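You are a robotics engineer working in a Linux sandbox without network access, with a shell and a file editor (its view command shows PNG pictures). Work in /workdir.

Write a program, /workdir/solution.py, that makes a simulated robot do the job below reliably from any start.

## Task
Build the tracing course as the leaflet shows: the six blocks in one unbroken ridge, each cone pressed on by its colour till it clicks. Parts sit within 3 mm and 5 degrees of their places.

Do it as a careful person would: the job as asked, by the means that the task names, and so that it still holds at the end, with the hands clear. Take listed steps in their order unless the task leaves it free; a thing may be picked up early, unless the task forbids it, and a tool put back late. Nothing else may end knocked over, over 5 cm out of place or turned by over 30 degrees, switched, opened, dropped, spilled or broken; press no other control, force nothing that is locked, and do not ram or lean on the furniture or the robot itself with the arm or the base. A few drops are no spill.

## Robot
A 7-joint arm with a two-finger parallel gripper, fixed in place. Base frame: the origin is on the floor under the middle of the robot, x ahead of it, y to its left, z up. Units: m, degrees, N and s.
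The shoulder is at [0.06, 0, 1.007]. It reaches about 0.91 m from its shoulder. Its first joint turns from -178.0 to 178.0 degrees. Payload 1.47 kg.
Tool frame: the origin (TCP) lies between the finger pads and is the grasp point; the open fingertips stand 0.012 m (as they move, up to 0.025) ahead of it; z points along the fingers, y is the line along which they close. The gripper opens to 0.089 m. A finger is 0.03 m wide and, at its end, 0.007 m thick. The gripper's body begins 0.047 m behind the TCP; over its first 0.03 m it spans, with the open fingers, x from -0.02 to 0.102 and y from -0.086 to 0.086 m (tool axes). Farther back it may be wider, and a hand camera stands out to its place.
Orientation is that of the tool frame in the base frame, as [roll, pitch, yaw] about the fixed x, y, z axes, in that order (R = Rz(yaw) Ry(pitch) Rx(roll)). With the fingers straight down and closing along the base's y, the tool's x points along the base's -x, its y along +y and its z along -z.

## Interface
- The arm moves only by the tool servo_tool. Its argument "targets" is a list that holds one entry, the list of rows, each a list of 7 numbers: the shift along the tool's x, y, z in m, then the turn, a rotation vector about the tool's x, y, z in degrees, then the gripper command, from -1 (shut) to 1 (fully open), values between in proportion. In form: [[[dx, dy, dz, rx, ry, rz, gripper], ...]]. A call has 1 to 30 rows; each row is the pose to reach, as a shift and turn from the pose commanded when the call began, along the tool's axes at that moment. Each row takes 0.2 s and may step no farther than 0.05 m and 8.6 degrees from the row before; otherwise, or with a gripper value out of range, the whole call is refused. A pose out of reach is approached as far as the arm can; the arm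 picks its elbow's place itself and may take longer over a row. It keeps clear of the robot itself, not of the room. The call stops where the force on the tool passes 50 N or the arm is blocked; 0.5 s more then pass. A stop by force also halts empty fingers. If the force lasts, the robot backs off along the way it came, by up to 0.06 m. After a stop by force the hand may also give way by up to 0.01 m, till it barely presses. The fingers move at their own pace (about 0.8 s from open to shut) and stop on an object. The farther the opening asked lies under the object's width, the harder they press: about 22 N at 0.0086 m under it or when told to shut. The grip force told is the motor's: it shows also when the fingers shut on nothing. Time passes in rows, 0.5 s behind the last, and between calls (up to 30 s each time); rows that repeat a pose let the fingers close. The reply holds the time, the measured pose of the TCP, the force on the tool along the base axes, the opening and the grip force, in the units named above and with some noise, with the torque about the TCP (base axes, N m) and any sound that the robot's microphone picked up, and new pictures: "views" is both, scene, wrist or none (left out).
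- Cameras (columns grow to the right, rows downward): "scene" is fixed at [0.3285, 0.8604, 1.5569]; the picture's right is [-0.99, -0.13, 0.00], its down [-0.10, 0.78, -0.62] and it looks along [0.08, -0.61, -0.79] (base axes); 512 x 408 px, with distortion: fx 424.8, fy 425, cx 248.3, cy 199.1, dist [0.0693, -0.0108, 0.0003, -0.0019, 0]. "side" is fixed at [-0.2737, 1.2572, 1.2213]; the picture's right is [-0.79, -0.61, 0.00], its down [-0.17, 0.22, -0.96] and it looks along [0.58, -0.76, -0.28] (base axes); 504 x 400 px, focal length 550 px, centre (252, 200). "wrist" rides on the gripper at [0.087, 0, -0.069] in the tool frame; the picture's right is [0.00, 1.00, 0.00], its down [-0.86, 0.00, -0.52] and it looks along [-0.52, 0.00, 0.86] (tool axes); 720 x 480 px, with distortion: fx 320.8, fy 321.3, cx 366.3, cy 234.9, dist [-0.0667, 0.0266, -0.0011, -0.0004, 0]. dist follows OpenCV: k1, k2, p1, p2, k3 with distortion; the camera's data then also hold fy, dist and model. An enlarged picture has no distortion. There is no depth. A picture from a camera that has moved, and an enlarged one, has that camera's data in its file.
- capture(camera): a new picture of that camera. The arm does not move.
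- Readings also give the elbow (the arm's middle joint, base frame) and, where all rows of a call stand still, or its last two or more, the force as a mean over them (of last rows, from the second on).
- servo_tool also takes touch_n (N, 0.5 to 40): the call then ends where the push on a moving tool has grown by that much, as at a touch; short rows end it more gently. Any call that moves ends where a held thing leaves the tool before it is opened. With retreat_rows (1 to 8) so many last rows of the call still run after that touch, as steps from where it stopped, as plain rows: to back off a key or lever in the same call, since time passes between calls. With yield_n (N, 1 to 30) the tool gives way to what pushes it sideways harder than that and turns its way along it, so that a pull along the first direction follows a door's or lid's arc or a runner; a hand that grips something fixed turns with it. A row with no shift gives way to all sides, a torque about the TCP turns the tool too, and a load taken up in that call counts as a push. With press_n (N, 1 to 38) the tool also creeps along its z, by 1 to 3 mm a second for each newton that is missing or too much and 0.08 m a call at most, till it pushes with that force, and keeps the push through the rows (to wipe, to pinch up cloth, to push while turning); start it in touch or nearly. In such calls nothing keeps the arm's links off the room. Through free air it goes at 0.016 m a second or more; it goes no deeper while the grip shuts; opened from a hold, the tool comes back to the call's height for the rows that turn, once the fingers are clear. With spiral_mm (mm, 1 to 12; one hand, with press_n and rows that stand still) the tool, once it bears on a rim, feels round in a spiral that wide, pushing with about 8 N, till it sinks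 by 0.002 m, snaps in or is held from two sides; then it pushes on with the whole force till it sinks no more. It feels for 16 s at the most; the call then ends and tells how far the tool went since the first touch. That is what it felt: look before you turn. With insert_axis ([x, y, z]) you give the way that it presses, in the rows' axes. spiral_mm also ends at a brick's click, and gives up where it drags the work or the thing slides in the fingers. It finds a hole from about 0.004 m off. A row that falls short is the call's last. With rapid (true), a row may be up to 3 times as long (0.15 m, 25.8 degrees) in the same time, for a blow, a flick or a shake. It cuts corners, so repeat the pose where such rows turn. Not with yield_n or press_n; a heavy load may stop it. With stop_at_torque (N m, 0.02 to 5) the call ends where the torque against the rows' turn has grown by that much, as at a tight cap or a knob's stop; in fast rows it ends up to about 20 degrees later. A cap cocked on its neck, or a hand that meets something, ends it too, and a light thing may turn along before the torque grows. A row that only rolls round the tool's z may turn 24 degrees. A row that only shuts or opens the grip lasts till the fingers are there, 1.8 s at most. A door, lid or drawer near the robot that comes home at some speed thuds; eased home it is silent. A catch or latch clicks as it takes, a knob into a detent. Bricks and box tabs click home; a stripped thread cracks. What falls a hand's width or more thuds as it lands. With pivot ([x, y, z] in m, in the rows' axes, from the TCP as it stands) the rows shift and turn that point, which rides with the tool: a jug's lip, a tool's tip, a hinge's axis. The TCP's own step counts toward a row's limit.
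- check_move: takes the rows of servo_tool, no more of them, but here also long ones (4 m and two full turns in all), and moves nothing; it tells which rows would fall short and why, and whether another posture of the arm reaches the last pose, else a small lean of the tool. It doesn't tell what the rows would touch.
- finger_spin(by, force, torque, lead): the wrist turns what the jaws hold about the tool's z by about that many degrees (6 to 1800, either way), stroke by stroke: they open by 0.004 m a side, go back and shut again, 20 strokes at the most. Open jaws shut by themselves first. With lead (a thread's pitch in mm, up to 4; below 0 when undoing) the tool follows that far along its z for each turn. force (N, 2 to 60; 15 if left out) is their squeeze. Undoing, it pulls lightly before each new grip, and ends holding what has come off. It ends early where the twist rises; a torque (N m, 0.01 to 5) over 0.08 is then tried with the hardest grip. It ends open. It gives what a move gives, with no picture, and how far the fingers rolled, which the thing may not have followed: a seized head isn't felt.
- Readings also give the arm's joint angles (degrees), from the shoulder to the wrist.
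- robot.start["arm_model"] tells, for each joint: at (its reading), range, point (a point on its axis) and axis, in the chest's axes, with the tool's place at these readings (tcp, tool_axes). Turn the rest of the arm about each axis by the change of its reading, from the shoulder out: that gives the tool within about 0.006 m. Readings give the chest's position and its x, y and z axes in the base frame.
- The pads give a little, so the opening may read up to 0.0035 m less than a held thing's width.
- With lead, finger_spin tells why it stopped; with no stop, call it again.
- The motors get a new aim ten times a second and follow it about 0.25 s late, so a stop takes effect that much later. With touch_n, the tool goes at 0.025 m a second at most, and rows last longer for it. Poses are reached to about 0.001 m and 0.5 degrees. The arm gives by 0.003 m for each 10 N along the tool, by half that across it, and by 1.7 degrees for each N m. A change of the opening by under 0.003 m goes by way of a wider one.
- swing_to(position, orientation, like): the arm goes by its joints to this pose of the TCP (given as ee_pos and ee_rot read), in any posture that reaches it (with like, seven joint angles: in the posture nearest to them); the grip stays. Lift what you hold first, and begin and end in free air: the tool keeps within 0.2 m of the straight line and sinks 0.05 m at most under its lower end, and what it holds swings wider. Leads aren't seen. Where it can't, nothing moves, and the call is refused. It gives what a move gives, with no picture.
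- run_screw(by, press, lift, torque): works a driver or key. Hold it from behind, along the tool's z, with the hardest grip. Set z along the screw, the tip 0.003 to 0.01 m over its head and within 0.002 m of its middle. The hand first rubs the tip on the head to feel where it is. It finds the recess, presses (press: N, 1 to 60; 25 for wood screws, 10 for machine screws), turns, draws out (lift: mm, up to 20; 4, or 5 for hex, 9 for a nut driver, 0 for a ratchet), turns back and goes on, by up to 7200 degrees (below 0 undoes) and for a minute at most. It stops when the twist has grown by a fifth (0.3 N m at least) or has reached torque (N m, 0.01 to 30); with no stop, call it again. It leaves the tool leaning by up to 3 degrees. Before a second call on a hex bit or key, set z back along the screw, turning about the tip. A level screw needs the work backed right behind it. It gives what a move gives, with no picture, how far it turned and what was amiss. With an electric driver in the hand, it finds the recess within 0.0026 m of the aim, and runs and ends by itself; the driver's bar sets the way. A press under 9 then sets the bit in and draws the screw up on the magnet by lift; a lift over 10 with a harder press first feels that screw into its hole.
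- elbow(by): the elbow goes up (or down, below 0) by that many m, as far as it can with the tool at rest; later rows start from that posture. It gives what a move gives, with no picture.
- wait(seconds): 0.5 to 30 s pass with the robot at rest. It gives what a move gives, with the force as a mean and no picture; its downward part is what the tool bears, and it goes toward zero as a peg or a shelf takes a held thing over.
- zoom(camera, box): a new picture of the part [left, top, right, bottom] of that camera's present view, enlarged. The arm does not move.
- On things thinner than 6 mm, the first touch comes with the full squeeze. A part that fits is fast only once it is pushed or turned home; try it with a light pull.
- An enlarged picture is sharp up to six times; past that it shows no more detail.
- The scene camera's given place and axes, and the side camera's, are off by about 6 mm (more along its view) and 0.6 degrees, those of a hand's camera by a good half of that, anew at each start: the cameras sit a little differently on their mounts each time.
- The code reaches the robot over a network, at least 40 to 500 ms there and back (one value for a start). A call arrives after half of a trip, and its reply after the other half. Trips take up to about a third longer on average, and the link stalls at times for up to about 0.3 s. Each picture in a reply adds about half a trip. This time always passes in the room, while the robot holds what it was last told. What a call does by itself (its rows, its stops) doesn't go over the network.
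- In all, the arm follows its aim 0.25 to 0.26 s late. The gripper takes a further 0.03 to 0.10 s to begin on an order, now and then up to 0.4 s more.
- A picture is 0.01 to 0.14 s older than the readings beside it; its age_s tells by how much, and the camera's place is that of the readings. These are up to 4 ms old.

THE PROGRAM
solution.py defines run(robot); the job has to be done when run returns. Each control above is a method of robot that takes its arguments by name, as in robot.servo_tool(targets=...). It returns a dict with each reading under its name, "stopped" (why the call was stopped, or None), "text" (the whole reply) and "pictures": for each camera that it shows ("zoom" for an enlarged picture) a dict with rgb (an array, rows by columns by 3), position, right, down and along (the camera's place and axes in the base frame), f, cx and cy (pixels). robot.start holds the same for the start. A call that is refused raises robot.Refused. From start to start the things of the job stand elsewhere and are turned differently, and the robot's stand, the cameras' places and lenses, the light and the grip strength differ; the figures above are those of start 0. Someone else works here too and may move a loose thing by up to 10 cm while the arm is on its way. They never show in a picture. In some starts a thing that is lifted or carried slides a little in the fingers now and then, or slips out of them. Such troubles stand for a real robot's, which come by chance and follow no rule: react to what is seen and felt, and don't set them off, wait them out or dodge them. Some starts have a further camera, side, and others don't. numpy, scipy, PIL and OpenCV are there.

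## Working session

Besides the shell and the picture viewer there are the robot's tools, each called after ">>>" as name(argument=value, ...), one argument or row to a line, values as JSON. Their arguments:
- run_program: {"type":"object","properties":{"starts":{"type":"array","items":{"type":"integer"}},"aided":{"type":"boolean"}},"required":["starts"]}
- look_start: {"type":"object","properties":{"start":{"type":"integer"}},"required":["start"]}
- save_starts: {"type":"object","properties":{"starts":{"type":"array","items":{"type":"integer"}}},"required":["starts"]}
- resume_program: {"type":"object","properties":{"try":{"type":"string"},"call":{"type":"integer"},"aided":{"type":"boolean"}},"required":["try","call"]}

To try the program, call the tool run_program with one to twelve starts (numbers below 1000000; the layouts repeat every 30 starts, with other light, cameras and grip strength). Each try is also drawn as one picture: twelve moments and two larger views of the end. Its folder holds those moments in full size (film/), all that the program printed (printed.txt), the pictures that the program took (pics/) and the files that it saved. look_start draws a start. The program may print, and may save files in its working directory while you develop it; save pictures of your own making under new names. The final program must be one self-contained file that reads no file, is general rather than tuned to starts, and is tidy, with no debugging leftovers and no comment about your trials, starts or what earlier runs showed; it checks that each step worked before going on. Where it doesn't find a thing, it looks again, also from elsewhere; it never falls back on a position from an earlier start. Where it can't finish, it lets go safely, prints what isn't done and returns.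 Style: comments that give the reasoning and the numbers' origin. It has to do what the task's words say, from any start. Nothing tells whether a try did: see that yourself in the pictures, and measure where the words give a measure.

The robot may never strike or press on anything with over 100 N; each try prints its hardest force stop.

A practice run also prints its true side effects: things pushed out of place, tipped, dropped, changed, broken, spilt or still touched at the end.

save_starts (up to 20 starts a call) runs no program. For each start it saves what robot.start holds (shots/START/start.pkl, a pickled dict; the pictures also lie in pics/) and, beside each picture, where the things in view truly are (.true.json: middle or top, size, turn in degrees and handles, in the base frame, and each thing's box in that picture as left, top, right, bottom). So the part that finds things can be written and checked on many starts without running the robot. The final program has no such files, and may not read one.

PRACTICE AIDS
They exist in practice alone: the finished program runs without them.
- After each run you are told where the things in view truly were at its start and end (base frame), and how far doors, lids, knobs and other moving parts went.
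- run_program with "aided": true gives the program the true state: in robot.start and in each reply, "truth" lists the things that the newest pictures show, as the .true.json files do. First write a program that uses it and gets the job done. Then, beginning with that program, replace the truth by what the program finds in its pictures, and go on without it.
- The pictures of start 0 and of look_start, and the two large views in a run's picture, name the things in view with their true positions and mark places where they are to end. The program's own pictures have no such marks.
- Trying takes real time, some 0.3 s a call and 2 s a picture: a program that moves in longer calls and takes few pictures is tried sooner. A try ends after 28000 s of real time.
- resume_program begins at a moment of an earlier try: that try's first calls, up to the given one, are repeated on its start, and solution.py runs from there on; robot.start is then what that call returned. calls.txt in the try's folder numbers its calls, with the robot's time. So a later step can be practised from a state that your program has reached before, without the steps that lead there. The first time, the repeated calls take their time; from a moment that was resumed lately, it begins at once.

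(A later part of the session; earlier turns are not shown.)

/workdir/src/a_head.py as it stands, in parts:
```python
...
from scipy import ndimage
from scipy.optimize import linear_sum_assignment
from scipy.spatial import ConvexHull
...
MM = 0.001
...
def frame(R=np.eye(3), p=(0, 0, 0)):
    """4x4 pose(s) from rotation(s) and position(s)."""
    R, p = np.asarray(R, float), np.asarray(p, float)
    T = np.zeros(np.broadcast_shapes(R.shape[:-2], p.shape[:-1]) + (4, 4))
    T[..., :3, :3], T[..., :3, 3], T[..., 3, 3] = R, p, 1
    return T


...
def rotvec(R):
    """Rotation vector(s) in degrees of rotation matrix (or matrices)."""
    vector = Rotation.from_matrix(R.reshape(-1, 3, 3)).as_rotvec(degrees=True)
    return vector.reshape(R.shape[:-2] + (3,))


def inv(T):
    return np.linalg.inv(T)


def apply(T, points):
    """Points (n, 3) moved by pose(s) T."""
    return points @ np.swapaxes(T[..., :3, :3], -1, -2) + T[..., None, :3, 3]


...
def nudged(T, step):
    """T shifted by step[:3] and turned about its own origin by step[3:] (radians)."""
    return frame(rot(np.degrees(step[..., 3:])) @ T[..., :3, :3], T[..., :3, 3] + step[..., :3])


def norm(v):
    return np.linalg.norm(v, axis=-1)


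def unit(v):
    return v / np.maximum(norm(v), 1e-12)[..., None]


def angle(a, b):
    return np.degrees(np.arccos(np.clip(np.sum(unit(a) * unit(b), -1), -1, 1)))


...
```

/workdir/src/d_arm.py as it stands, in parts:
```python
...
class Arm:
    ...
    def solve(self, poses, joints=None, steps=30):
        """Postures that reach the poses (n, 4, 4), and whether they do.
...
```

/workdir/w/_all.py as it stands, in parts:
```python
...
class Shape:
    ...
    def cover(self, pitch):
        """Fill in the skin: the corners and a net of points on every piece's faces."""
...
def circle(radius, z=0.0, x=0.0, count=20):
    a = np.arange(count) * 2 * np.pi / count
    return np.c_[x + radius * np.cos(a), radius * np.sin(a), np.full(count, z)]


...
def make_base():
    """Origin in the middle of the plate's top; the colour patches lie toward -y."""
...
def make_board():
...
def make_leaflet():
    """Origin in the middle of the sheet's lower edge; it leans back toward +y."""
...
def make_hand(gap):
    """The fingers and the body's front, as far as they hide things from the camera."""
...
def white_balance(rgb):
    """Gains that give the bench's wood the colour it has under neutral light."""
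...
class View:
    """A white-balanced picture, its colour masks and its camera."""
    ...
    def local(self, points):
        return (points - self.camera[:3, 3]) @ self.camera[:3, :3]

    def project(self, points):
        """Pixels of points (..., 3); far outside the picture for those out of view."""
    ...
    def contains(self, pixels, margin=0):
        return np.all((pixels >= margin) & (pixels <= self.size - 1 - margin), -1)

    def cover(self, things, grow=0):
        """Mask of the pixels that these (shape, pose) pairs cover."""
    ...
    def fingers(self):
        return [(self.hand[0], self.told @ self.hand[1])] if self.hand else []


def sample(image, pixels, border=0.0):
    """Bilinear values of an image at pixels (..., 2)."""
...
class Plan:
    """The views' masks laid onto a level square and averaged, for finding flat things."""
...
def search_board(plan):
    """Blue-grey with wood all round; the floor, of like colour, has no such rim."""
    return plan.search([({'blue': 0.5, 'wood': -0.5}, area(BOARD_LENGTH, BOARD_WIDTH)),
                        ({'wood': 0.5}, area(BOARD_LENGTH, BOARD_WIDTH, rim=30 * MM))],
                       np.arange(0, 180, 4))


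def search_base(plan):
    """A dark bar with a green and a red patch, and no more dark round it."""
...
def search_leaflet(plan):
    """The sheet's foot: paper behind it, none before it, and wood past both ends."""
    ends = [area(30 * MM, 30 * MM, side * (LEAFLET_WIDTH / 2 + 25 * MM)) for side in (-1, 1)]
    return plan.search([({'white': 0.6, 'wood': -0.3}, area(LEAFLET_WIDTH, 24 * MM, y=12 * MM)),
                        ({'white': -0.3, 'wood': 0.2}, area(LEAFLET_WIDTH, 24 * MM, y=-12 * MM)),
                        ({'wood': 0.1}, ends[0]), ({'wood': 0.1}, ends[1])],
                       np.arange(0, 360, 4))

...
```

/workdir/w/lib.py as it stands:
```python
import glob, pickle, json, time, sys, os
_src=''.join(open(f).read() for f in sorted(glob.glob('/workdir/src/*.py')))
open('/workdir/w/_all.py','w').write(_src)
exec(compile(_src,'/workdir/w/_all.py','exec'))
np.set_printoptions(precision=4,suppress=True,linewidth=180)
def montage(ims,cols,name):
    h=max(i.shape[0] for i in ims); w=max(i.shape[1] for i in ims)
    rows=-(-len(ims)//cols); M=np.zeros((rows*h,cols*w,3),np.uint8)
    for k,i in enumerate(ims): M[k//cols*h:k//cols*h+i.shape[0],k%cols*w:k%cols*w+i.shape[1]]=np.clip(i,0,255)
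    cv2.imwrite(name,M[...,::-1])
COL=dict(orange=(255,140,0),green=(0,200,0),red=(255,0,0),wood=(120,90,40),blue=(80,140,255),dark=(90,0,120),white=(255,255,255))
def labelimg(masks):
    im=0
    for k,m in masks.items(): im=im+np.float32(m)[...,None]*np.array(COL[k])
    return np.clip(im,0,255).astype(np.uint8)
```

>>> run_program(
  starts=[6,7,8,9,10,12,13,14,15,16,17,18],
  aided=true,
)

```text
start 6: the program ran to its end; ended at 16 s after 11 calls; force stops 0; side effects: none; picture: runs/012_start6/film.png
truly, at the start (base frame, m): course base middle [0.356, -0.353, 0.763], turned -180.0 degrees; ramp block middle [0.152, -0.306, 0.751], turned -90.0 degrees; arch block middle [0.398, -0.458, 0.775], turned -172.0 degrees; step block middle [0.492, -0.175, 0.751], turned -76.0 degrees; hollow block middle [0.134, -0.392, 0.765], turned -144.0 degrees; peak block middle [0.442, -0.252, 0.781], turned -82.0 degrees; wave block middle [0.295, -0.489, 0.769], turned -104.0 degrees; start cone middle [0.479, -0.451, 0.774], turned -101.0 degrees; finish cone middle [0.336, -0.271, 0.774], turned -163.0 degrees; course kit board middle [0.356, -0.353, 0.746], turned -180.0 degrees; course leaflet middle [0.338, -0.66, 0.873], turned 180.0 degrees
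truly, at the end (base frame, m): course base middle [0.356, -0.353, 0.763], turned -180.0 degrees; ramp block middle [0.152, -0.306, 0.751], turned -90.0 degrees; arch block middle [0.398, -0.458, 0.775], turned -172.0 degrees; step block middle [0.492, -0.175, 0.751], turned -76.0 degrees; hollow block middle [0.134, -0.392, 0.765], turned -144.0 degrees; peak block middle [0.442, -0.252, 0.781], turned -82.0 degrees; wave block middle [0.295, -0.489, 0.769], turned -104.0 degrees; start cone middle [0.479, -0.451, 0.774], turned -101.0 degrees; finish cone middle [0.336, -0.271, 0.774], turned -163.0 degrees; course kit board middle [0.356, -0.353, 0.746], turned -180.0 degrees

start 7: the program ran to its end; ended at 16 s after 11 calls; force stops 0; side effects: none; picture: runs/012_start7/film.png
truly, at the start (base frame, m): course base middle [0.474, 0.256, 0.761], turned -85.0 degrees; ramp block middle [0.342, 0.281, 0.769], turned -44.0 degrees; arch block middle [0.598, 0.45, 0.775], turned -81.0 degrees; step block middle [0.415, 0.565, 0.777], turned 15.0 degrees; hollow block middle [0.566, 0.29, 0.777], turned -34.0 degrees; peak block middle [0.311, 0.497, 0.773], turned 161.0 degrees; wave block middle [0.6, 0.366, 0.769], turned -93.0 degrees; start cone middle [0.521, 0.52, 0.774], turned 61.0 degrees; finish cone middle [0.357, 0.357, 0.774], turned 94.0 degrees; course kit board middle [0.494, 0.405, 0.746], turned -89.0 degrees
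truly, at the end (base frame, m): course base middle [0.474, 0.256, 0.761], turned -85.0 degrees; ramp block middle [0.342, 0.281, 0.769], turned -44.0 degrees; arch block middle [0.598, 0.45, 0.775], turned -81.0 degrees; step block middle [0.415, 0.565, 0.777], turned 15.0 degrees; hollow block middle [0.566, 0.29, 0.777], turned -34.0 degrees; peak block middle [0.311, 0.497, 0.773], turned 161.0 degrees; wave block middle [0.6, 0.366, 0.769], turned -93.0 degrees; start cone middle [0.521, 0.52, 0.774], turned 61.0 degrees; finish cone middle [0.357, 0.357, 0.774], turned 94.0 degrees; course kit board middle [0.494, 0.405, 0.746], turned -89.0 degrees; course leaflet middle [0.811, 0.403, 0.873], turned -85.0 degrees

start 8: the program ran to its end; ended at 18 s after 11 calls; force stops 0; side effects: none; picture: runs/012_start8/film.png
truly, at the start (base frame, m): course base middle [0.437, -0.328, 0.762], turned 9.0 degrees; ramp block middle [0.287, -0.174, 0.757], turned -91.0 degrees; arch block middle [0.392, -0.455, 0.775], turned -172.0 degrees; step block middle [0.462, -0.224, 0.777], turned 58.0 degrees; hollow block middle [0.259, -0.397, 0.777], turned 61.0 degrees; peak block middle [0.375, -0.203, 0.781], turned 113.0 degrees; wave block middle [0.331, -0.53, 0.751], turned -26.0 degrees; start cone middle [0.509, -0.43, 0.774], turned -25.0 degrees; finish cone middle [0.322, -0.206, 0.774], turned -170.0 degrees; course kit board middle [0.35, -0.35, 0.746], turned -180.0 degrees
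truly, at the end (base frame, m): course base middle [0.437, -0.328, 0.762], turned 9.0 degrees; ramp block middle [0.287, -0.174, 0.757], turned -91.0 degrees; arch block middle [0.392, -0.455, 0.775], turned -172.0 degrees; step block middle [0.462, -0.224, 0.777], turned 58.0 degrees; hollow block middle [0.259, -0.397, 0.777], turned 61.0 degrees; peak block middle [0.375, -0.203, 0.781], turned 113.0 degrees; wave block middle [0.331, -0.53, 0.751], turned -26.0 degrees; start cone middle [0.509, -0.43, 0.774], turned -25.0 degrees; finish cone middle [0.322, -0.206, 0.774], turned -170.0 degrees; course kit board middle [0.35, -0.35, 0.746], turned -180.0 degrees

start 9: the program ran to its end; ended at 17 s after 11 calls; force stops 0; side effects: none; picture: runs/012_start9/film.png
truly, at the start (base frame, m): course base middle [0.457, 0.415, 0.763], turned -76.0 degrees; ramp block middle [0.349, 0.235, 0.757], turned 171.0 degrees; arch block middle [0.563, 0.496, 0.775], turned -83.0 degrees; step block middle [0.355, 0.578, 0.777], turned -97.0 degrees; hollow block middle [0.603, 0.339, 0.777], turned 7.0 degrees; peak block middle [0.253, 0.494, 0.757], turned -170.0 degrees; wave block middle [0.601, 0.416, 0.769], turned -103.0 degrees; start cone middle [0.491, 0.585, 0.774], turned -146.0 degrees; finish cone middle [0.278, 0.385, 0.762], turned -27.0 degrees; course kit board middle [0.458, 0.456, 0.746], turned -91.0 degrees
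truly, at the end (base frame, m): course base middle [0.457, 0.415, 0.763], turned -76.0 degrees; ramp block middle [0.349, 0.235, 0.757], turned 171.0 degrees; arch block middle [0.563, 0.496, 0.775], turned -83.0 degrees; step block middle [0.355, 0.578, 0.777], turned -97.0 degrees; hollow block middle [0.603, 0.339, 0.777], turned 7.0 degrees; peak block middle [0.253, 0.494, 0.757], turned -170.0 degrees; wave block middle [0.601, 0.416, 0.769], turned -103.0 degrees; start cone middle [0.491, 0.585, 0.774], turned -146.0 degrees; finish cone middle [0.278, 0.385, 0.762], turned -27.0 degrees; course kit board middle [0.458, 0.456, 0.746], turned -91.0 degrees; course leaflet middle [0.734, 0.483, 0.873], turned -90.0 degrees

start 10: the program ran to its end; ended at 16 s after 11 calls; force stops 0; side effects: none; picture: runs/012_start10/film.png
truly, at the start (base frame, m): course base middle [0.306, -0.349, 0.761], turned 161.0 degrees; ramp block middle [0.262, -0.21, 0.757], turned -14.0 degrees; arch block middle [0.521, -0.442, 0.775], turned -169.0 degrees; step block middle [0.618, -0.216, 0.777], turned -81.0 degrees; hollow block middle [0.341, -0.497, 0.777], turned -143.0 degrees; peak block middle [0.488, -0.299, 0.781], turned -61.0 degrees; wave block middle [0.423, -0.473, 0.769], turned -77.0 degrees; start cone middle [0.54, -0.48, 0.774], turned 34.0 degrees; finish cone middle [0.38, -0.178, 0.762], turned -29.0 degrees; green t-shirt middle [-0.093, -0.54, 0.765]
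truly, at the end (base frame, m): course base middle [0.306, -0.349, 0.761], turned 161.0 degrees; ramp block middle [0.262, -0.21, 0.757], turned -14.0 degrees; arch block middle [0.521, -0.442, 0.775], turned -169.0 degrees; step block middle [0.618, -0.216, 0.777], turned -81.0 degrees; hollow block middle [0.341, -0.497, 0.777], turned -143.0 degrees; peak block middle [0.488, -0.299, 0.781], turned -61.0 degrees; wave block middle [0.423, -0.473, 0.769], turned -77.0 degrees; start cone middle [0.54, -0.48, 0.774], turned 34.0 degrees; finish cone middle [0.38, -0.178, 0.762], turned -29.0 degrees; course kit board middle [0.473, -0.339, 0.746], turned -177.0 degrees

start 12: the program ran to its end; ended at 16 s after 11 calls; force stops 0; side effects: none; picture: runs/012_start12/film.png
truly, at the start (base frame, m): course base middle [0.4, 0.5, 0.763], turned -90.0 degrees; ramp block middle [0.27, 0.387, 0.769], turned 30.0 degrees; arch block middle [0.505, 0.542, 0.775], turned -82.0 degrees; step block middle [0.357, 0.685, 0.765], turned 86.0 degrees; hollow block middle [0.488, 0.31, 0.765], turned 87.0 degrees; peak block middle [0.312, 0.613, 0.781], turned -123.0 degrees; wave block middle [0.51, 0.428, 0.769], turned -18.0 degrees; start cone middle [0.462, 0.65, 0.774], turned 105.0 degrees; finish cone middle [0.231, 0.446, 0.762], turned -179.0 degrees; course kit board middle [0.4, 0.5, 0.746], turned -90.0 degrees
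truly, at the end (base frame, m): course base middle [0.4, 0.5, 0.763], turned -90.0 degrees; ramp block middle [0.27, 0.387, 0.769], turned 30.0 degrees; arch block middle [0.505, 0.542, 0.775], turned -82.0 degrees; step block middle [0.357, 0.685, 0.765], turned 86.0 degrees; hollow block middle [0.488, 0.31, 0.765], turned 87.0 degrees; peak block middle [0.312, 0.613, 0.781], turned -123.0 degrees; wave block middle [0.51, 0.428, 0.769], turned -18.0 degrees; start cone middle [0.462, 0.65, 0.774], turned 105.0 degrees; finish cone middle [0.231, 0.446, 0.762], turned -179.0 degrees; course kit board middle [0.4, 0.5, 0.746], turned -90.0 degrees; course leaflet middle [0.71, 0.596, 0.873], turned -81.0 degrees

start 13: the program ran to its end; ended at 19 s after 11 calls; force stops 0; side effects: none; picture: runs/012_start13/film.png
truly, at the start (base frame, m): course base middle [0.432, -0.355, 0.763], turned 179.0 degrees; ramp block middle [0.265, -0.181, 0.757], turned -159.0 degrees; arch block middle [0.471, -0.461, 0.775], turned -173.0 degrees; step block middle [0.532, -0.213, 0.777], turned 180.0 degrees; hollow block middle [0.299, -0.485, 0.777], turned 19.0 degrees; peak block middle [0.462, -0.205, 0.781], turned -89.0 degrees; wave block middle [0.36, -0.457, 0.769], turned -147.0 degrees; start cone middle [0.528, -0.504, 0.774], turned 77.0 degrees; finish cone middle [0.432, -0.179, 0.762], turned -8.0 degrees; course kit board middle [0.432, -0.355, 0.746], turned 179.0 degrees; course leaflet middle [0.556, -0.671, 0.873], turned -176.0 degrees
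truly, at the end (base frame, m): course base middle [0.432, -0.355, 0.763], turned 179.0 degrees; ramp block middle [0.265, -0.181, 0.757], turned -159.0 degrees; arch block middle [0.471, -0.461, 0.775], turned -173.0 degrees; step block middle [0.532, -0.213, 0.777], turned 180.0 degrees; hollow block middle [0.299, -0.485, 0.777], turned 19.0 degrees; peak block middle [0.462, -0.205, 0.781], turned -89.0 degrees; wave block middle [0.36, -0.457, 0.769], turned -147.0 degrees; start cone middle [0.528, -0.504, 0.774], turned 77.0 degrees; finish cone middle [0.432, -0.179, 0.762], turned -8.0 degrees; course kit board middle [0.432, -0.355, 0.746], turned 179.0 degrees

start 14: the program ran to its end; ended at 17 s after 11 calls; force stops 0; side effects: none; picture: runs/012_start14/film.png
truly, at the start (base frame, m): course base middle [0.317, -0.329, 0.762], turned -18.0 degrees; ramp block middle [0.264, -0.212, 0.769], turned 50.0 degrees; arch block middle [0.417, -0.452, 0.775], turned -176.0 degrees; step block middle [0.568, -0.386, 0.765], turned -160.0 degrees; hollow block middle [0.216, -0.44, 0.777], turned -90.0 degrees; peak block middle [0.526, -0.228, 0.781], turned 133.0 degrees; wave block middle [0.316, -0.492, 0.769], turned 41.0 degrees; start cone middle [0.53, -0.441, 0.774], turned 87.0 degrees; finish cone middle [0.375, -0.195, 0.774], turned -58.0 degrees; course kit board middle [0.383, -0.345, 0.746], turned 176.0 degrees; green t-shirt middle [-0.143, -0.54, 0.765]
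truly, at the end (base frame, m): course base middle [0.317, -0.329, 0.762], turned -18.0 degrees; ramp block middle [0.264, -0.212, 0.769], turned 50.0 degrees; arch block middle [0.417, -0.452, 0.775], turned -176.0 degrees; step block middle [0.568, -0.386, 0.765], turned -160.0 degrees; hollow block middle [0.216, -0.44, 0.777], turned -90.0 degrees; peak block middle [0.526, -0.228, 0.781], turned 133.0 degrees; wave block middle [0.316, -0.492, 0.769], turned 41.0 degrees; start cone middle [0.53, -0.441, 0.774], turned 87.0 degrees; finish cone middle [0.375, -0.195, 0.774], turned -58.0 degrees; course kit board middle [0.383, -0.345, 0.746], turned 176.0 degrees

start 15: the program ran to its end; ended at 22 s after 11 calls; force stops 0; side effects: none; picture: runs/012_start15/film.png
truly, at the start (base frame, m): course base middle [0.487, 0.603, 0.751], turned 178.0 degrees; ramp block middle [0.411, 0.305, 0.769], turned 75.0 degrees; arch block middle [0.555, 0.442, 0.775], turned -82.0 degrees; step block middle [0.304, 0.556, 0.777], turned 83.0 degrees; hollow block middle [0.554, 0.189, 0.751], turned 163.0 degrees; peak block middle [0.275, 0.477, 0.769], turned -88.0 degrees; wave block middle [0.487, 0.392, 0.769], turned 145.0 degrees; start cone middle [0.49, 0.495, 0.774], turned 82.0 degrees; finish cone middle [0.275, 0.378, 0.762], turned 1.0 degrees; course kit board middle [0.45, 0.399, 0.746], turned -90.0 degrees
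truly, at the end (base frame, m): course base middle [0.487, 0.603, 0.751], turned 178.0 degrees; ramp block middle [0.411, 0.305, 0.769], turned 75.0 degrees; arch block middle [0.555, 0.442, 0.775], turned -82.0 degrees; step block middle [0.304, 0.556, 0.777], turned 83.0 degrees; hollow block middle [0.554, 0.189, 0.751], turned 163.0 degrees; peak block middle [0.275, 0.477, 0.769], turned -88.0 degrees; wave block middle [0.487, 0.392, 0.769], turned 145.0 degrees; start cone middle [0.49, 0.495, 0.774], turned 82.0 degrees; finish cone middle [0.275, 0.378, 0.762], turned 1.0 degrees; course kit board middle [0.45, 0.399, 0.746], turned -90.0 degrees; course leaflet middle [0.773, 0.405, 0.873], turned -100.0 degrees

start 16: the program ran to its end; ended at 15 s after 11 calls; force stops 0; side effects: none; picture: runs/012_start16/film.png
truly, at the start (base frame, m): course base middle [0.464, 0.382, 0.763], turned -92.0 degrees; ramp block middle [0.276, 0.195, 0.757], turned 14.0 degrees; arch block middle [0.559, 0.39, 0.775], turned -80.0 degrees; step block middle [0.358, 0.545, 0.757], turned -112.0 degrees; hollow block middle [0.567, 0.159, 0.751], turned -84.0 degrees; peak block middle [0.392, 0.385, 0.781], turned 92.0 degrees; wave block middle [0.589, 0.313, 0.769], turned -118.0 degrees; start cone middle [0.598, 0.534, 0.762], turned -137.0 degrees; finish cone middle [0.378, 0.265, 0.774], turned 72.0 degrees; green t-shirt middle [0.64, -0.193, 0.765]
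truly, at the end (base frame, m): course base middle [0.464, 0.382, 0.763], turned -92.0 degrees; ramp block middle [0.276, 0.195, 0.757], turned 14.0 degrees; arch block middle [0.559, 0.39, 0.775], turned -80.0 degrees; step block middle [0.358, 0.545, 0.757], turned -112.0 degrees; hollow block middle [0.567, 0.159, 0.751], turned -84.0 degrees; peak block middle [0.392, 0.385, 0.781], turned 92.0 degrees; wave block middle [0.589, 0.313, 0.769], turned -118.0 degrees; start cone middle [0.598, 0.534, 0.762], turned -137.0 degrees; finish cone middle [0.378, 0.265, 0.774], turned 72.0 degrees; course kit board middle [0.455, 0.344, 0.746], turned -88.0 degrees; course leaflet middle [0.766, 0.411, 0.873], turned -82.0 degrees

start 17: the program ran to its end; ended at 15 s after 11 calls; force stops 0; side effects: none; picture: runs/012_start17/film.png
truly, at the start (base frame, m): course base middle [0.403, -0.327, 0.762], turned 1.0 degrees; ramp block middle [0.171, -0.229, 0.769], turned 127.0 degrees; arch block middle [0.368, -0.457, 0.775], turned -173.0 degrees; step block middle [0.477, -0.258, 0.777], turned -92.0 degrees; hollow block middle [0.114, -0.54, 0.751], turned 138.0 degrees; peak block middle [0.386, -0.248, 0.781], turned -59.0 degrees; wave block middle [0.232, -0.416, 0.769], turned -115.0 degrees; start cone middle [0.448, -0.438, 0.774], turned -107.0 degrees; finish cone middle [0.274, -0.206, 0.774], turned -98.0 degrees; course kit board middle [0.327, -0.351, 0.746], turned 179.0 degrees; course leaflet middle [0.387, -0.655, 0.873], turned 176.0 degrees
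truly, at the end (base frame, m): course base middle [0.403, -0.327, 0.762], turned 1.0 degrees; ramp block middle [0.171, -0.229, 0.769], turned 127.0 degrees; arch block middle [0.368, -0.457, 0.775], turned -173.0 degrees; step block middle [0.477, -0.258, 0.777], turned -92.0 degrees; hollow block middle [0.114, -0.54, 0.751], turned 138.0 degrees; peak block middle [0.386, -0.248, 0.781], turned -59.0 degrees; wave block middle [0.232, -0.416, 0.769], turned -115.0 degrees; start cone middle [0.448, -0.438, 0.774], turned -107.0 degrees; finish cone middle [0.274, -0.206, 0.774], turned -98.0 degrees; course kit board middle [0.327, -0.351, 0.746], turned 179.0 degrees

start 18: the program ran to its end; ended at 16 s after 11 calls; force stops 0; side effects: none; picture: runs/012_start18/film.png
truly, at the start (base frame, m): course base middle [0.35, -0.336, 0.763], turned 179.0 degrees; ramp block middle [0.089, -0.309, 0.757], turned -25.0 degrees; arch block middle [0.39, -0.442, 0.775], turned -173.0 degrees; step block middle [0.489, -0.267, 0.777], turned 148.0 degrees; hollow block middle [0.191, -0.485, 0.777], turned -46.0 degrees; peak block middle [0.384, -0.203, 0.781], turned 162.0 degrees; wave block middle [0.342, -0.471, 0.769], turned -78.0 degrees; start cone middle [0.47, -0.395, 0.774], turned 104.0 degrees; finish cone middle [0.28, -0.196, 0.774], turned -168.0 degrees; course kit board middle [0.35, -0.336, 0.746], turned 179.0 degrees
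truly, at the end (base frame, m): course base middle [0.35, -0.336, 0.763], turned 179.0 degrees; ramp block middle [0.089, -0.309, 0.757], turned -25.0 degrees; arch block middle [0.39, -0.442, 0.775], turned -173.0 degrees; step block middle [0.489, -0.267, 0.777], turned 148.0 degrees; hollow block middle [0.191, -0.485, 0.777], turned -46.0 degrees; peak block middle [0.384, -0.203, 0.781], turned 162.0 degrees; wave block middle [0.342, -0.471, 0.769], turned -78.0 degrees; start cone middle [0.47, -0.395, 0.774], turned 104.0 degrees; finish cone middle [0.28, -0.196, 0.774], turned -168.0 degrees; course kit board middle [0.35, -0.336, 0.746], turned 179.0 degrees
```

>>> run_program(
  starts=[19,20,21,22,23,24,25,26,27,28,29],
  aided=true,
)

```text
start 19: the program ran to its end; ended at 17 s after 11 calls; force stops 0; side effects: none; picture: runs/013_start19/film.png
truly, at the start (base frame, m): course base middle [0.535, 0.403, 0.762], turned 90.0 degrees; ramp block middle [0.454, 0.179, 0.769], turned -38.0 degrees; arch block middle [0.603, 0.348, 0.775], turned -81.0 degrees; step block middle [0.419, 0.395, 0.777], turned -79.0 degrees; hollow block middle [0.538, 0.088, 0.765], turned -25.0 degrees; peak block middle [0.371, 0.321, 0.781], turned -67.0 degrees; wave block middle [0.63, 0.212, 0.769], turned -68.0 degrees; start cone middle [0.608, 0.426, 0.774], turned -89.0 degrees; finish cone middle [0.315, 0.252, 0.749], turned -99.0 degrees; course kit board middle [0.499, 0.304, 0.746], turned -89.0 degrees
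truly, at the end (base frame, m): course base middle [0.535, 0.403, 0.762], turned 90.0 degrees; ramp block middle [0.454, 0.179, 0.769], turned -38.0 degrees; arch block middle [0.603, 0.348, 0.775], turned -81.0 degrees; step block middle [0.419, 0.395, 0.777], turned -79.0 degrees; hollow block middle [0.538, 0.088, 0.765], turned -25.0 degrees; peak block middle [0.371, 0.321, 0.781], turned -67.0 degrees; wave block middle [0.63, 0.212, 0.769], turned -68.0 degrees; start cone middle [0.608, 0.426, 0.774], turned -89.0 degrees; finish cone middle [0.315, 0.252, 0.749], turned -99.0 degrees; course kit board middle [0.499, 0.304, 0.746], turned -89.0 degrees; course leaflet middle [0.778, 0.363, 0.873], turned -91.0 degrees

start 20: the program ran to its end; ended at 22 s after 11 calls; force stops 0; side effects: none; picture: runs/013_start20/film.png
truly, at the start (base frame, m): course base middle [0.446, 0.304, 0.763], turned 79.0 degrees; ramp block middle [0.314, 0.244, 0.769], turned 149.0 degrees; arch block middle [0.555, 0.392, 0.775], turned -82.0 degrees; step block middle [0.356, 0.539, 0.765], turned -11.0 degrees; hollow block middle [0.603, 0.261, 0.777], turned -156.0 degrees; peak block middle [0.296, 0.433, 0.781], turned -74.0 degrees; wave block middle [0.593, 0.34, 0.769], turned 56.0 degrees; start cone middle [0.514, 0.561, 0.762], turned -104.0 degrees; finish cone middle [0.307, 0.309, 0.774], turned -150.0 degrees; green t-shirt middle [0.64, -0.193, 0.765]; course kit board middle [0.45, 0.35, 0.746], turned -90.0 degrees
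truly, at the end (base frame, m): course base middle [0.446, 0.304, 0.763], turned 79.0 degrees; ramp block middle [0.314, 0.244, 0.769], turned 149.0 degrees; arch block middle [0.555, 0.392, 0.775], turned -82.0 degrees; step block middle [0.356, 0.539, 0.765], turned -11.0 degrees; hollow block middle [0.603, 0.261, 0.777], turned -156.0 degrees; peak block middle [0.296, 0.433, 0.781], turned -74.0 degrees; wave block middle [0.593, 0.34, 0.769], turned 56.0 degrees; start cone middle [0.514, 0.561, 0.762], turned -104.0 degrees; finish cone middle [0.307, 0.309, 0.774], turned -150.0 degrees; course kit board middle [0.45, 0.35, 0.746], turned -90.0 degrees; course leaflet middle [0.762, 0.362, 0.873], turned -88.0 degrees

start 21: the program ran to its end; ended at 17 s after 11 calls; force stops 0; side effects: none; picture: runs/013_start21/film.png
truly, at the start (base frame, m): course base middle [0.462, 0.398, 0.762], turned 88.0 degrees; ramp block middle [0.277, 0.377, 0.757], turned 98.0 degrees; arch block middle [0.555, 0.492, 0.775], turned -82.0 degrees; step block middle [0.432, 0.665, 0.757], turned -77.0 degrees; hollow block middle [0.594, 0.331, 0.777], turned -179.0 degrees; peak block middle [0.328, 0.515, 0.781], turned -152.0 degrees; wave block middle [0.604, 0.477, 0.769], turned 61.0 degrees; start cone middle [0.48, 0.64, 0.762], turned -10.0 degrees; finish cone middle [0.307, 0.423, 0.774], turned -16.0 degrees
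truly, at the end (base frame, m): course base middle [0.462, 0.398, 0.762], turned 88.0 degrees; ramp block middle [0.277, 0.377, 0.757], turned 98.0 degrees; arch block middle [0.555, 0.492, 0.775], turned -82.0 degrees; step block middle [0.432, 0.665, 0.757], turned -77.0 degrees; hollow block middle [0.594, 0.331, 0.777], turned -179.0 degrees; peak block middle [0.328, 0.515, 0.781], turned -152.0 degrees; wave block middle [0.604, 0.477, 0.769], turned 61.0 degrees; start cone middle [0.48, 0.64, 0.762], turned -10.0 degrees; finish cone middle [0.307, 0.423, 0.774], turned -16.0 degrees; course kit board middle [0.45, 0.45, 0.746], turned -90.0 degrees; course leaflet middle [0.742, 0.46, 0.873], turned -92.0 degrees

start 22: the program ran to its end; ended at 19 s after 11 calls; force stops 0; side effects: none; picture: runs/013_start22/film.png
truly, at the start (base frame, m): course base middle [0.3, -0.35, 0.763], turned -180.0 degrees; ramp block middle [0.18, -0.42, 0.769], turned 167.0 degrees; arch block middle [0.342, -0.455, 0.775], turned -172.0 degrees; step block middle [0.426, -0.266, 0.777], turned -72.0 degrees; hollow block middle [0.104, -0.487, 0.765], turned 19.0 degrees; peak block middle [0.357, -0.26, 0.781], turned 67.0 degrees; wave block middle [0.299, -0.528, 0.762], turned -79.0 degrees; start cone middle [0.42, -0.462, 0.774], turned -180.0 degrees; finish cone middle [0.282, -0.269, 0.774], turned 9.0 degrees; course kit board middle [0.3, -0.35, 0.746], turned -180.0 degrees
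truly, at the end (base frame, m): course base middle [0.3, -0.35, 0.763], turned -180.0 degrees; ramp block middle [0.18, -0.42, 0.769], turned 167.0 degrees; arch block middle [0.342, -0.455, 0.775], turned -172.0 degrees; step block middle [0.426, -0.266, 0.777], turned -72.0 degrees; hollow block middle [0.104, -0.487, 0.765], turned 19.0 degrees; peak block middle [0.357, -0.26, 0.781], turned 67.0 degrees; wave block middle [0.299, -0.528, 0.762], turned -79.0 degrees; start cone middle [0.42, -0.462, 0.774], turned -180.0 degrees; finish cone middle [0.282, -0.269, 0.774], turned 9.0 degrees; course kit board middle [0.3, -0.35, 0.746], turned -180.0 degrees

start 23: the program ran to its end; ended at 14 s after 11 calls; force stops 0; side effects: none; picture: runs/013_start23/film.png
truly, at the start (base frame, m): course base middle [0.098, -0.343, 0.759], turned 16.0 degrees; ramp block middle [0.103, -0.172, 0.751], turned 50.0 degrees; arch block middle [0.342, -0.455, 0.775], turned -172.0 degrees; step block middle [0.433, -0.174, 0.765], turned -98.0 degrees; hollow block middle [0.102, -0.496, 0.751], turned 120.0 degrees; peak block middle [0.32, -0.292, 0.781], turned -14.0 degrees; wave block middle [0.271, -0.453, 0.769], turned -55.0 degrees; start cone middle [0.426, -0.337, 0.774], turned 38.0 degrees; finish cone middle [0.207, -0.163, 0.762], turned -111.0 degrees; course kit board middle [0.3, -0.35, 0.746], turned 180.0 degrees; course leaflet middle [0.338, -0.672, 0.873], turned -173.0 degrees
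truly, at the end (base frame, m): course base middle [0.098, -0.343, 0.759], turned 16.0 degrees; ramp block middle [0.103, -0.172, 0.751], turned 50.0 degrees; arch block middle [0.342, -0.455, 0.775], turned -172.0 degrees; step block middle [0.433, -0.174, 0.765], turned -98.0 degrees; hollow block middle [0.102, -0.496, 0.751], turned 120.0 degrees; peak block middle [0.32, -0.292, 0.781], turned -14.0 degrees; wave block middle [0.271, -0.453, 0.769], turned -55.0 degrees; start cone middle [0.426, -0.337, 0.774], turned 38.0 degrees; finish cone middle [0.207, -0.163, 0.762], turned -111.0 degrees; course kit board middle [0.3, -0.35, 0.746], turned 180.0 degrees

start 24: the program ran to its end; ended at 17 s after 11 calls; force stops 0; side effects: none; picture: runs/013_start24/film.png
truly, at the start (base frame, m): course base middle [0.346, -0.345, 0.761], turned -165.0 degrees; ramp block middle [0.415, -0.239, 0.769], turned 91.0 degrees; arch block middle [0.542, -0.455, 0.775], turned -172.0 degrees; step block middle [0.634, -0.212, 0.777], turned -40.0 degrees; hollow block middle [0.329, -0.527, 0.76], turned -9.0 degrees; peak block middle [0.542, -0.242, 0.781], turned 6.0 degrees; wave block middle [0.454, -0.504, 0.769], turned -21.0 degrees; start cone middle [0.69, -0.442, 0.762], turned -100.0 degrees; finish cone middle [0.482, -0.197, 0.774], turned 74.0 degrees; course kit board middle [0.5, -0.35, 0.746], turned 180.0 degrees
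truly, at the end (base frame, m): course base middle [0.346, -0.345, 0.761], turned -165.0 degrees; ramp block middle [0.415, -0.239, 0.769], turned 91.0 degrees; arch block middle [0.542, -0.455, 0.775], turned -172.0 degrees; step block middle [0.634, -0.212, 0.777], turned -40.0 degrees; hollow block middle [0.329, -0.527, 0.76], turned -9.0 degrees; peak block middle [0.542, -0.242, 0.781], turned 6.0 degrees; wave block middle [0.454, -0.504, 0.769], turned -21.0 degrees; start cone middle [0.69, -0.442, 0.762], turned -100.0 degrees; finish cone middle [0.482, -0.197, 0.774], turned 74.0 degrees; course kit board middle [0.5, -0.35, 0.746], turned 180.0 degrees

start 25: the program ran to its end; ended at 14 s after 11 calls; force stops 0; side effects: none; picture: runs/013_start25/film.png
truly, at the start (base frame, m): course base middle [0.45, 0.4, 0.763], turned -90.0 degrees; ramp block middle [0.345, 0.278, 0.769], turned 85.0 degrees; arch block middle [0.555, 0.442, 0.775], turned -82.0 degrees; step block middle [0.359, 0.598, 0.765], turned 34.0 degrees; hollow block middle [0.556, 0.31, 0.777], turned -104.0 degrees; peak block middle [0.391, 0.51, 0.781], turned 93.0 degrees; wave block middle [0.632, 0.335, 0.751], turned 86.0 degrees; start cone middle [0.628, 0.597, 0.749], turned -4.0 degrees; finish cone middle [0.518, 0.377, 0.774], turned -41.0 degrees; course kit board middle [0.45, 0.4, 0.746], turned -90.0 degrees
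truly, at the end (base frame, m): course base middle [0.45, 0.4, 0.763], turned -90.0 degrees; ramp block middle [0.345, 0.278, 0.769], turned 85.0 degrees; arch block middle [0.555, 0.442, 0.775], turned -82.0 degrees; step block middle [0.359, 0.598, 0.765], turned 34.0 degrees; hollow block middle [0.556, 0.31, 0.777], turned -104.0 degrees; peak block middle [0.391, 0.51, 0.781], turned 93.0 degrees; wave block middle [0.632, 0.335, 0.751], turned 86.0 degrees; start cone middle [0.628, 0.597, 0.749], turned -4.0 degrees; finish cone middle [0.518, 0.377, 0.774], turned -41.0 degrees; course kit board middle [0.45, 0.4, 0.746], turned -90.0 degrees; course leaflet middle [0.752, 0.414, 0.873], turned -85.0 degrees

start 26: the program ran to its end; ended at 21 s after 11 calls; force stops 0; side effects: none; picture: runs/013_start26/film.png
truly, at the start (base frame, m): course base middle [0.43, 0.28, 0.762], turned -98.0 degrees; ramp block middle [0.293, 0.242, 0.769], turned -14.0 degrees; arch block middle [0.549, 0.397, 0.775], turned -81.0 degrees; step block middle [0.353, 0.581, 0.754], turned 83.0 degrees; hollow block middle [0.646, 0.2, 0.757], turned -63.0 degrees; peak block middle [0.324, 0.381, 0.781], turned 173.0 degrees; wave block middle [0.601, 0.333, 0.769], turned -34.0 degrees; start cone middle [0.44, 0.547, 0.749], turned -2.0 degrees; finish cone middle [0.267, 0.285, 0.749], turned -91.0 degrees; green t-shirt middle [0.64, -0.193, 0.765]
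truly, at the end (base frame, m): course base middle [0.43, 0.28, 0.762], turned -98.0 degrees; ramp block middle [0.293, 0.242, 0.769], turned -14.0 degrees; arch block middle [0.549, 0.397, 0.775], turned -81.0 degrees; step block middle [0.353, 0.581, 0.754], turned 83.0 degrees; hollow block middle [0.646, 0.2, 0.757], turned -63.0 degrees; peak block middle [0.324, 0.381, 0.781], turned 173.0 degrees; wave block middle [0.601, 0.333, 0.769], turned -34.0 degrees; start cone middle [0.44, 0.547, 0.749], turned -2.0 degrees; finish cone middle [0.267, 0.285, 0.749], turned -91.0 degrees; course kit board middle [0.444, 0.353, 0.746], turned -89.0 degrees

start 27: the program ran to its end; ended at 17 s after 11 calls; force stops 0; side effects: none; picture: runs/013_start27/film.png
truly, at the start (base frame, m): course base middle [0.464, 0.29, 0.763], turned -93.0 degrees; ramp block middle [0.344, 0.109, 0.751], turned -179.0 degrees; arch block middle [0.571, 0.326, 0.775], turned -85.0 degrees; step block middle [0.364, 0.456, 0.777], turned 86.0 degrees; hollow block middle [0.572, 0.132, 0.777], turned -72.0 degrees; peak block middle [0.379, 0.4, 0.781], turned -1.0 degrees; wave block middle [0.581, 0.206, 0.769], turned -99.0 degrees; start cone middle [0.517, 0.497, 0.762], turned -132.0 degrees; finish cone middle [0.316, 0.21, 0.774], turned 129.0 degrees; course kit board middle [0.464, 0.29, 0.746], turned -93.0 degrees
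truly, at the end (base frame, m): course base middle [0.464, 0.29, 0.763], turned -93.0 degrees; ramp block middle [0.344, 0.109, 0.751], turned -179.0 degrees; arch block middle [0.571, 0.326, 0.775], turned -85.0 degrees; step block middle [0.364, 0.456, 0.777], turned 86.0 degrees; hollow block middle [0.572, 0.132, 0.777], turned -72.0 degrees; peak block middle [0.379, 0.4, 0.781], turned -1.0 degrees; wave block middle [0.581, 0.206, 0.769], turned -99.0 degrees; start cone middle [0.517, 0.497, 0.762], turned -132.0 degrees; finish cone middle [0.316, 0.21, 0.774], turned 129.0 degrees; course kit board middle [0.464, 0.29, 0.746], turned -93.0 degrees; course leaflet middle [0.761, 0.298, 0.873], turned -91.0 degrees

start 28: the program ran to its end; ended at 15 s after 11 calls; force stops 0; side effects: none; picture: runs/013_start28/film.png
truly, at the start (base frame, m): course base middle [0.45, 0.381, 0.762], turned -95.0 degrees; ramp block middle [0.292, 0.326, 0.769], turned -28.0 degrees; arch block middle [0.537, 0.502, 0.775], turned -79.0 degrees; step block middle [0.356, 0.663, 0.765], turned 87.0 degrees; hollow block middle [0.57, 0.365, 0.777], turned -43.0 degrees; peak block middle [0.292, 0.51, 0.781], turned -152.0 degrees; wave block middle [0.618, 0.461, 0.751], turned -55.0 degrees; start cone middle [0.444, 0.633, 0.762], turned 138.0 degrees; finish cone middle [0.317, 0.417, 0.774], turned 141.0 degrees; course kit board middle [0.434, 0.456, 0.746], turned -87.0 degrees
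truly, at the end (base frame, m): course base middle [0.45, 0.381, 0.762], turned -95.0 degrees; ramp block middle [0.292, 0.326, 0.769], turned -28.0 degrees; arch block middle [0.537, 0.502, 0.775], turned -79.0 degrees; step block middle [0.356, 0.663, 0.765], turned 87.0 degrees; hollow block middle [0.57, 0.365, 0.777], turned -43.0 degrees; peak block middle [0.292, 0.51, 0.781], turned -152.0 degrees; wave block middle [0.618, 0.461, 0.751], turned -55.0 degrees; start cone middle [0.444, 0.633, 0.762], turned 138.0 degrees; finish cone middle [0.317, 0.417, 0.774], turned 141.0 degrees; course kit board middle [0.434, 0.456, 0.746], turned -87.0 degrees; course leaflet middle [0.766, 0.542, 0.873], turned -79.0 degrees

start 29: the program ran to its end; ended at 20 s after 11 calls; force stops 0; side effects: none; picture: runs/013_start29/film.png
truly, at the start (base frame, m): course base middle [0.455, 0.427, 0.763], turned -90.0 degrees; ramp block middle [0.312, 0.293, 0.769], turned -151.0 degrees; arch block middle [0.56, 0.468, 0.775], turned -82.0 degrees; step block middle [0.329, 0.643, 0.765], turned 147.0 degrees; hollow block middle [0.475, 0.241, 0.765], turned 70.0 degrees; peak block middle [0.398, 0.469, 0.781], turned -86.0 degrees; wave block middle [0.583, 0.378, 0.769], turned -163.0 degrees; start cone middle [0.492, 0.591, 0.774], turned 92.0 degrees; finish cone middle [0.276, 0.404, 0.749], turned 73.0 degrees; course kit board middle [0.455, 0.427, 0.746], turned -90.0 degrees
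truly, at the end (base frame, m): course base middle [0.455, 0.427, 0.763], turned -90.0 degrees; ramp block middle [0.312, 0.293, 0.769], turned -151.0 degrees; arch block middle [0.56, 0.468, 0.775], turned -82.0 degrees; step block middle [0.329, 0.643, 0.765], turned 147.0 degrees; hollow block middle [0.475, 0.241, 0.765], turned 70.0 degrees; peak block middle [0.398, 0.469, 0.781], turned -86.0 degrees; wave block middle [0.583, 0.378, 0.769], turned -163.0 degrees; start cone middle [0.492, 0.591, 0.774], turned 92.0 degrees; finish cone middle [0.276, 0.404, 0.749], turned 73.0 degrees; course kit board middle [0.455, 0.427, 0.746], turned -90.0 degrees; course leaflet middle [0.749, 0.503, 0.873], turned -94.0 degrees
```

```bash
cd /workdir && cat > src/c2_fit.py <<'EOF'


# ---------------------------------------------------------------- fitting shapes to pictures

def hidden(shape, points, eyes, margin):
    """Which points have the shape, grown by margin, between them and their eye."""
    hit = np.zeros(len(points), bool)
    for planes in shape.planes:
        height = points @ planes[:, :3].T + planes[:, 3] - margin
        rate = (eyes - points) @ planes[:, :3].T + 1e-12
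        crossing = -height / rate
        hit |= (np.where(rate < 0, crossing, 0).max(1).clip(0)
                < np.where(rate > 0, crossing, 1).min(1))
    return hit


def edges_facing(view, shape, poses):
    """Indices (pose, edge) of the edges that would show, and the eye in each pose's frame."""
    eyes = apply(inv(poses), view.camera[None, :3, 3])
    sight = eyes - shape.edges[:, 0]
    which, edge = np.nonzero((np.sum(sight * shape.edges[:, 3], -1) > 0)
                             & (np.sum(sight * shape.edges[:, 4], -1) < 0))
    return which, edge, eyes[which, 0]


def measure(view, shape, poses, reach, covered, held=False):
    """Look for the shape's edges within reach pixels of where the poses put them.

    For each edge point in sight: its pose's index, the offset in pixels, how clear
    the edge is (0 to 1), and the offset's derivatives by the pose and by the camera.
    """
    which, edge, eyes = edges_facing(view, shape, poses)
    rows = shape.edges[edge]
    arm, tangent, out = np.einsum('nab,nkb->kna', poses[which, :3, :3], rows[:, :3])
    points = arm + poses[which, :3, 3]
    pixels = view.project(points)
    keep = view.contains(pixels, reach + 3) & (sample(covered, pixels) == 0)
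    keep[keep] = ~hidden(shape, rows[keep, 0], eyes[keep], -0.4 * MM)
    for hand, pose in view.fingers():       # a held part touches the pads; all else keeps off
        keep[keep] = ~hidden(hand, apply(inv(pose), points[keep]),
                             apply(inv(pose), view.camera[None, :3, 3]), (-0.8 if held else 2) * MM)
    which, rows, arm, tangent, out, points, pixels = (
        a[keep] for a in (which, rows, arm, tangent, out, points, pixels))

    slopes = (view.project(points[:, None] + 0.1 * MM * np.eye(3)) - pixels[:, None]) / (0.1 * MM)
    along = unit(np.einsum('na,nab->nb', tangent, slopes))
    across = along @ [[0, 1], [-1, 0]]
    across *= np.sign(np.einsum('na,nab,nb->n', out, slopes, across))[:, None]
    steps = np.arange(-reach - 2, reach + 3.0)
    spots = pixels[:, None] + steps[:, None] * across[:, None]
    colours = sum(sample(view.rgb, spots + side * along[:, None]) for side in (-0.7, 0.7)) / 2
    change = (colours[:, :-2] - colours[:, 2:]) / 2
    fall = np.where(rows[:, 5].any(1)[:, None], np.einsum('nkc,nc->nk', change, rows[:, 5]),
                    norm(change))
    peaks = (fall[:, 1:-1] >= fall[:, :-2]) & (fall[:, 1:-1] > fall[:, 2:])
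    merit = peaks * fall[:, 1:-1] / (1 + (steps[2:-2] / reach) ** 2)
    at, n = merit.argmax(1), np.arange(len(fall))
    a, b, c = fall[n, at], fall[n, at + 1], fall[n, at + 2]
    offset = steps[2:-2][at] + 0.5 * (c - a) / np.maximum(2 * b - a - c, 1e-3)
    # Grain and wood figure fall by under 4 levels a pixel, true edges by 16 and more.
    clear = np.where(merit[n, at] > 0, np.clip((b - 4) / 12, 0, 1), 0)
    by_shift = np.einsum('nab,nb->na', slopes, across)
    turned = by_shift @ view.camera[:3, :3]
    return (which, np.clip(offset, -reach - 1, reach + 1), clear,
            np.c_[by_shift, np.cross(arm, by_shift)],
            -np.c_[turned, np.cross(view.local(points), turned)])


def weights(offset, clear, reach):
    """Tukey-like weights for an edge noise of 0.5 px; far edges belong to other things."""
    return clear / (1 + (offset / (0.5 * reach)) ** 2) ** 2 / 0.5 ** 2


def stiffness(shift, turn, axes=np.eye(3)):
    """Inverse covariance of a pose known to these m and degrees along the given axes."""
    sigma = np.r_[np.broadcast_to(shift, 3), np.radians(np.broadcast_to(turn, 3))]
    both = np.kron(np.eye(2), axes)
    return both @ np.diag(sigma ** -2.0) @ both.T


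def departure(poses, origins):
    turn = rotvec(poses[..., :3, :3] @ np.swapaxes(origins[..., :3, :3], -1, -2))
    return np.concatenate([poses[..., :3, 3] - origins[..., :3, 3], np.radians(turn)], -1)


def fit(shape, guesses, views, prior, others=(), reaches=(6, 4, 3, 2, 2), held=False):
    """Refine each guessed pose by itself; also gives the share of its edges that fit.

    Edges that run into the other (shape, pose) pairs in a picture are left out.
    """
    poses = guesses = np.reshape(guesses, (-1, 4, 4))
    covers = [np.float32(view.cover(others, 1)) for view in views]
    for reach in reaches:
        found = [measure(view, shape, poses, reach, covered, held)
                 for view, covered in zip(views, covers)]
        which, offset, clear, J = (np.concatenate(a) for a in list(zip(*found))[:4])
        pick = np.equal.outer(np.arange(len(poses)), which)
        weighted = J * weights(offset, clear, reach)[:, None]
        normal = (pick @ (weighted[:, :, None] * J[:, None]).reshape(-1, 36)).reshape(-1, 6, 6)
        pull = pick @ (weighted * offset[:, None]) - departure(poses, guesses) @ prior
        poses = nudged(poses, np.linalg.solve(normal + prior, pull[..., None])[..., 0])
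    return poses, pick @ (clear / (1 + (offset / 0.8) ** 2)) / (pick.sum(1) + 5)


def calibrate(things, views, mount, reaches):
    """Fit the poses of still things and the hand camera's true mount together.

    things: (shape, pose, prior) triples. The mount is the true camera in the frame
    of the told one. Gives it and the poses, and sets the views' cameras.
    """
    origins = np.array([pose for _, pose, _ in things] + [np.eye(4)])
    poses = np.concatenate([origins[:-1], [mount]])
    # The camera's told place is off by some 4 mm, more along its view, and 0.4 degrees.
    priors = [prior for *_, prior in things] + [stiffness([4 * MM, 4 * MM, 8 * MM], 0.5)]
    for reach in reaches:
        normal = block_diag(*priors)
        pull = -normal @ departure(poses, origins).ravel()
        parts = [(shape, pose) for (shape, *_), pose in zip(things, poses) if isinstance(shape, Part)]
        for view, (i, (shape, *_)) in itertools.product(views, enumerate(things)):
            view.camera = view.told @ poses[-1]
            covered = view.cover([other for other in parts if other[0] is not shape], 1)
            _, offset, clear, J, by_camera = measure(view, shape, poses[i:i + 1], reach, covered)
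            J = np.c_[J, by_camera @ np.kron(np.eye(2), poses[-1, :3, :3].T)]
            weighted = J.T * weights(offset, clear, reach)
            at = np.r_[6 * i:6 * i + 6, -6:0]
            normal[np.ix_(at, at)] += weighted @ J
            pull[at] += weighted @ offset
        poses = nudged(poses, np.linalg.solve(normal, pull).reshape(-1, 6))
    for view in views:
        view.camera = view.told @ poses[-1]
    return poses[-1], poses[:-1]
EOF
sed -i 's/^from scipy.optimize import/from scipy.linalg import block_diag\nfrom scipy.optimize import/' src/a_head.py
cat >> w/lib.py <<'EOF'
def load(i):
    f=[x for x in sorted(glob.glob(f'/workdir/runs/01[0-3]_start{i}/D.pkl'))][-1]
    D=pickle.load(open(f,'rb')); T={}
    for d in D:
        for t in d['truth']: T[t['name']]=t
    gains=white_balance(D[3]['pictures']['wrist']['rgb'])
    views=[]
    for d in D[1:]:
        v=View(d['pictures']['wrist'],gains); v.hand=(make_hand(0.0),inv(v.told)@d['tool']); views.append(v)
    return D,T,views
def draw(view,things,scale=1,box=None,base=None):
    im=np.clip(view.rgb if base is None else base,0,255).astype(np.uint8)
    x0,y0=0,0
    if box is not None:
        x0,y0,x1,y1=[int(b) for b in box]
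        im=cv2.copyMakeBorder(im,400,400,400,400,0)[y0+400:y1+400,x0+400:x1+400]
    im=cv2.resize(im,None,fx=scale,fy=scale,interpolation=cv2.INTER_CUBIC)
    for shape,pose in things:
        w,e,eyes=edges_facing(view,shape,pose[None]); P=shape.edges[e,0]
        P=P[~hidden(shape,P,eyes,-0.0004)]
        for p in (view.project(apply(pose,P))-[x0,y0]+0.5)*scale-0.5:
            cv2.circle(im,(int(round(p[0])),int(round(p[1]))),0 if scale<3 else 1,(255,0,255) if not isinstance(shape,Part) else (0,0,255),-1)
    return im
def yaw(T): return float(np.degrees(np.arctan2(T[1,0],T[0,0])))
def wrap(a,p=360): return (a+p/2)%p-p/2
EOF
cat > w/t3.py <<'EOF'
from lib import *
B,BO,L=make_base(),make_board(),make_leaflet()
ims=[]
for i in map(int,sys.argv[1:]) if len(sys.argv)>1 else range(30):
    D,T,views=load(i); t=time.time()
    mid=np.array(T['course kit board']['centre'])*[1,1,0]+[0.01,-0.01,0.752]
    board,s1=search_board(Plan(views,mid,0.3,0.005))
    base,s2=search_base(Plan(views,mid+Z*0.008,0.5,0.004))
    leaf,s3=search_leaflet(Plan(views,mid-Z*0.012,0.6,0.006))
    t1=time.time()
    things=[(BO,board,stiffness(0.05,[0.05,0.05,10])),(B,base,stiffness(0.02,[3,3,10])),(L,leaf,stiffness(0.05,[0.2,0.2,10]))]
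    mount,P=calibrate(things,views,np.eye(4),(10,8,6,4,3,2,2,2))
    tb,tbo,tl=T['course base'],T['course kit board'],T.get('course leaflet')
    print(i,'sc %.2f %.2f %.2f'%(s1,s2,s3),'mount',np.round(mount[:3,3]*1e3,1),np.round(rotvec(mount[:3,:3]),2),
      'board',np.round((P[0,:3,3]-tbo['centre']-Z*.006)*1e3,1),round(wrap(yaw(P[0])-tbo['yaw'],180),1),
      'base',np.round((apply(P[1],np.array([[0,0,-.001]]))[0]-tb['centre'])*1e3,1),round(wrap(yaw(P[1])-tb['yaw']),1),round(float(angle(P[1,:3,2],Z)),1),tb['tilt'],
      'leaf',np.round((apply(inv(P[2]),np.array([tl['centre']]))[0])*1e3),round(wrap(yaw(P[2])-tl['yaw']),1),'t %.1f %.1f'%(t1-t,time.time()-t1))
    if len(sys.argv)>1:
        for v in views: ims.append(draw(v,list(zip((BO,B,L),P))))
        ims.append(labelimg({k:m&~v.cover(v.fingers()) for k,m in v.masks.items()}))
if ims: montage(ims,3,'m.png')
EOF
cd w && python3 t3.py 2
```

```text
2 sc 0.78 0.51 0.81 mount [0.3 1.3 1.7] [-0.52 -0.04 -0.27] board [ 0.9 -1.4 -0. ] -0.3 base [ 0.2  0.3 -0.3] -0.2 0.8 1 leaf [ -2.  92. 130.] 0.3 t 4.7 0.3
```

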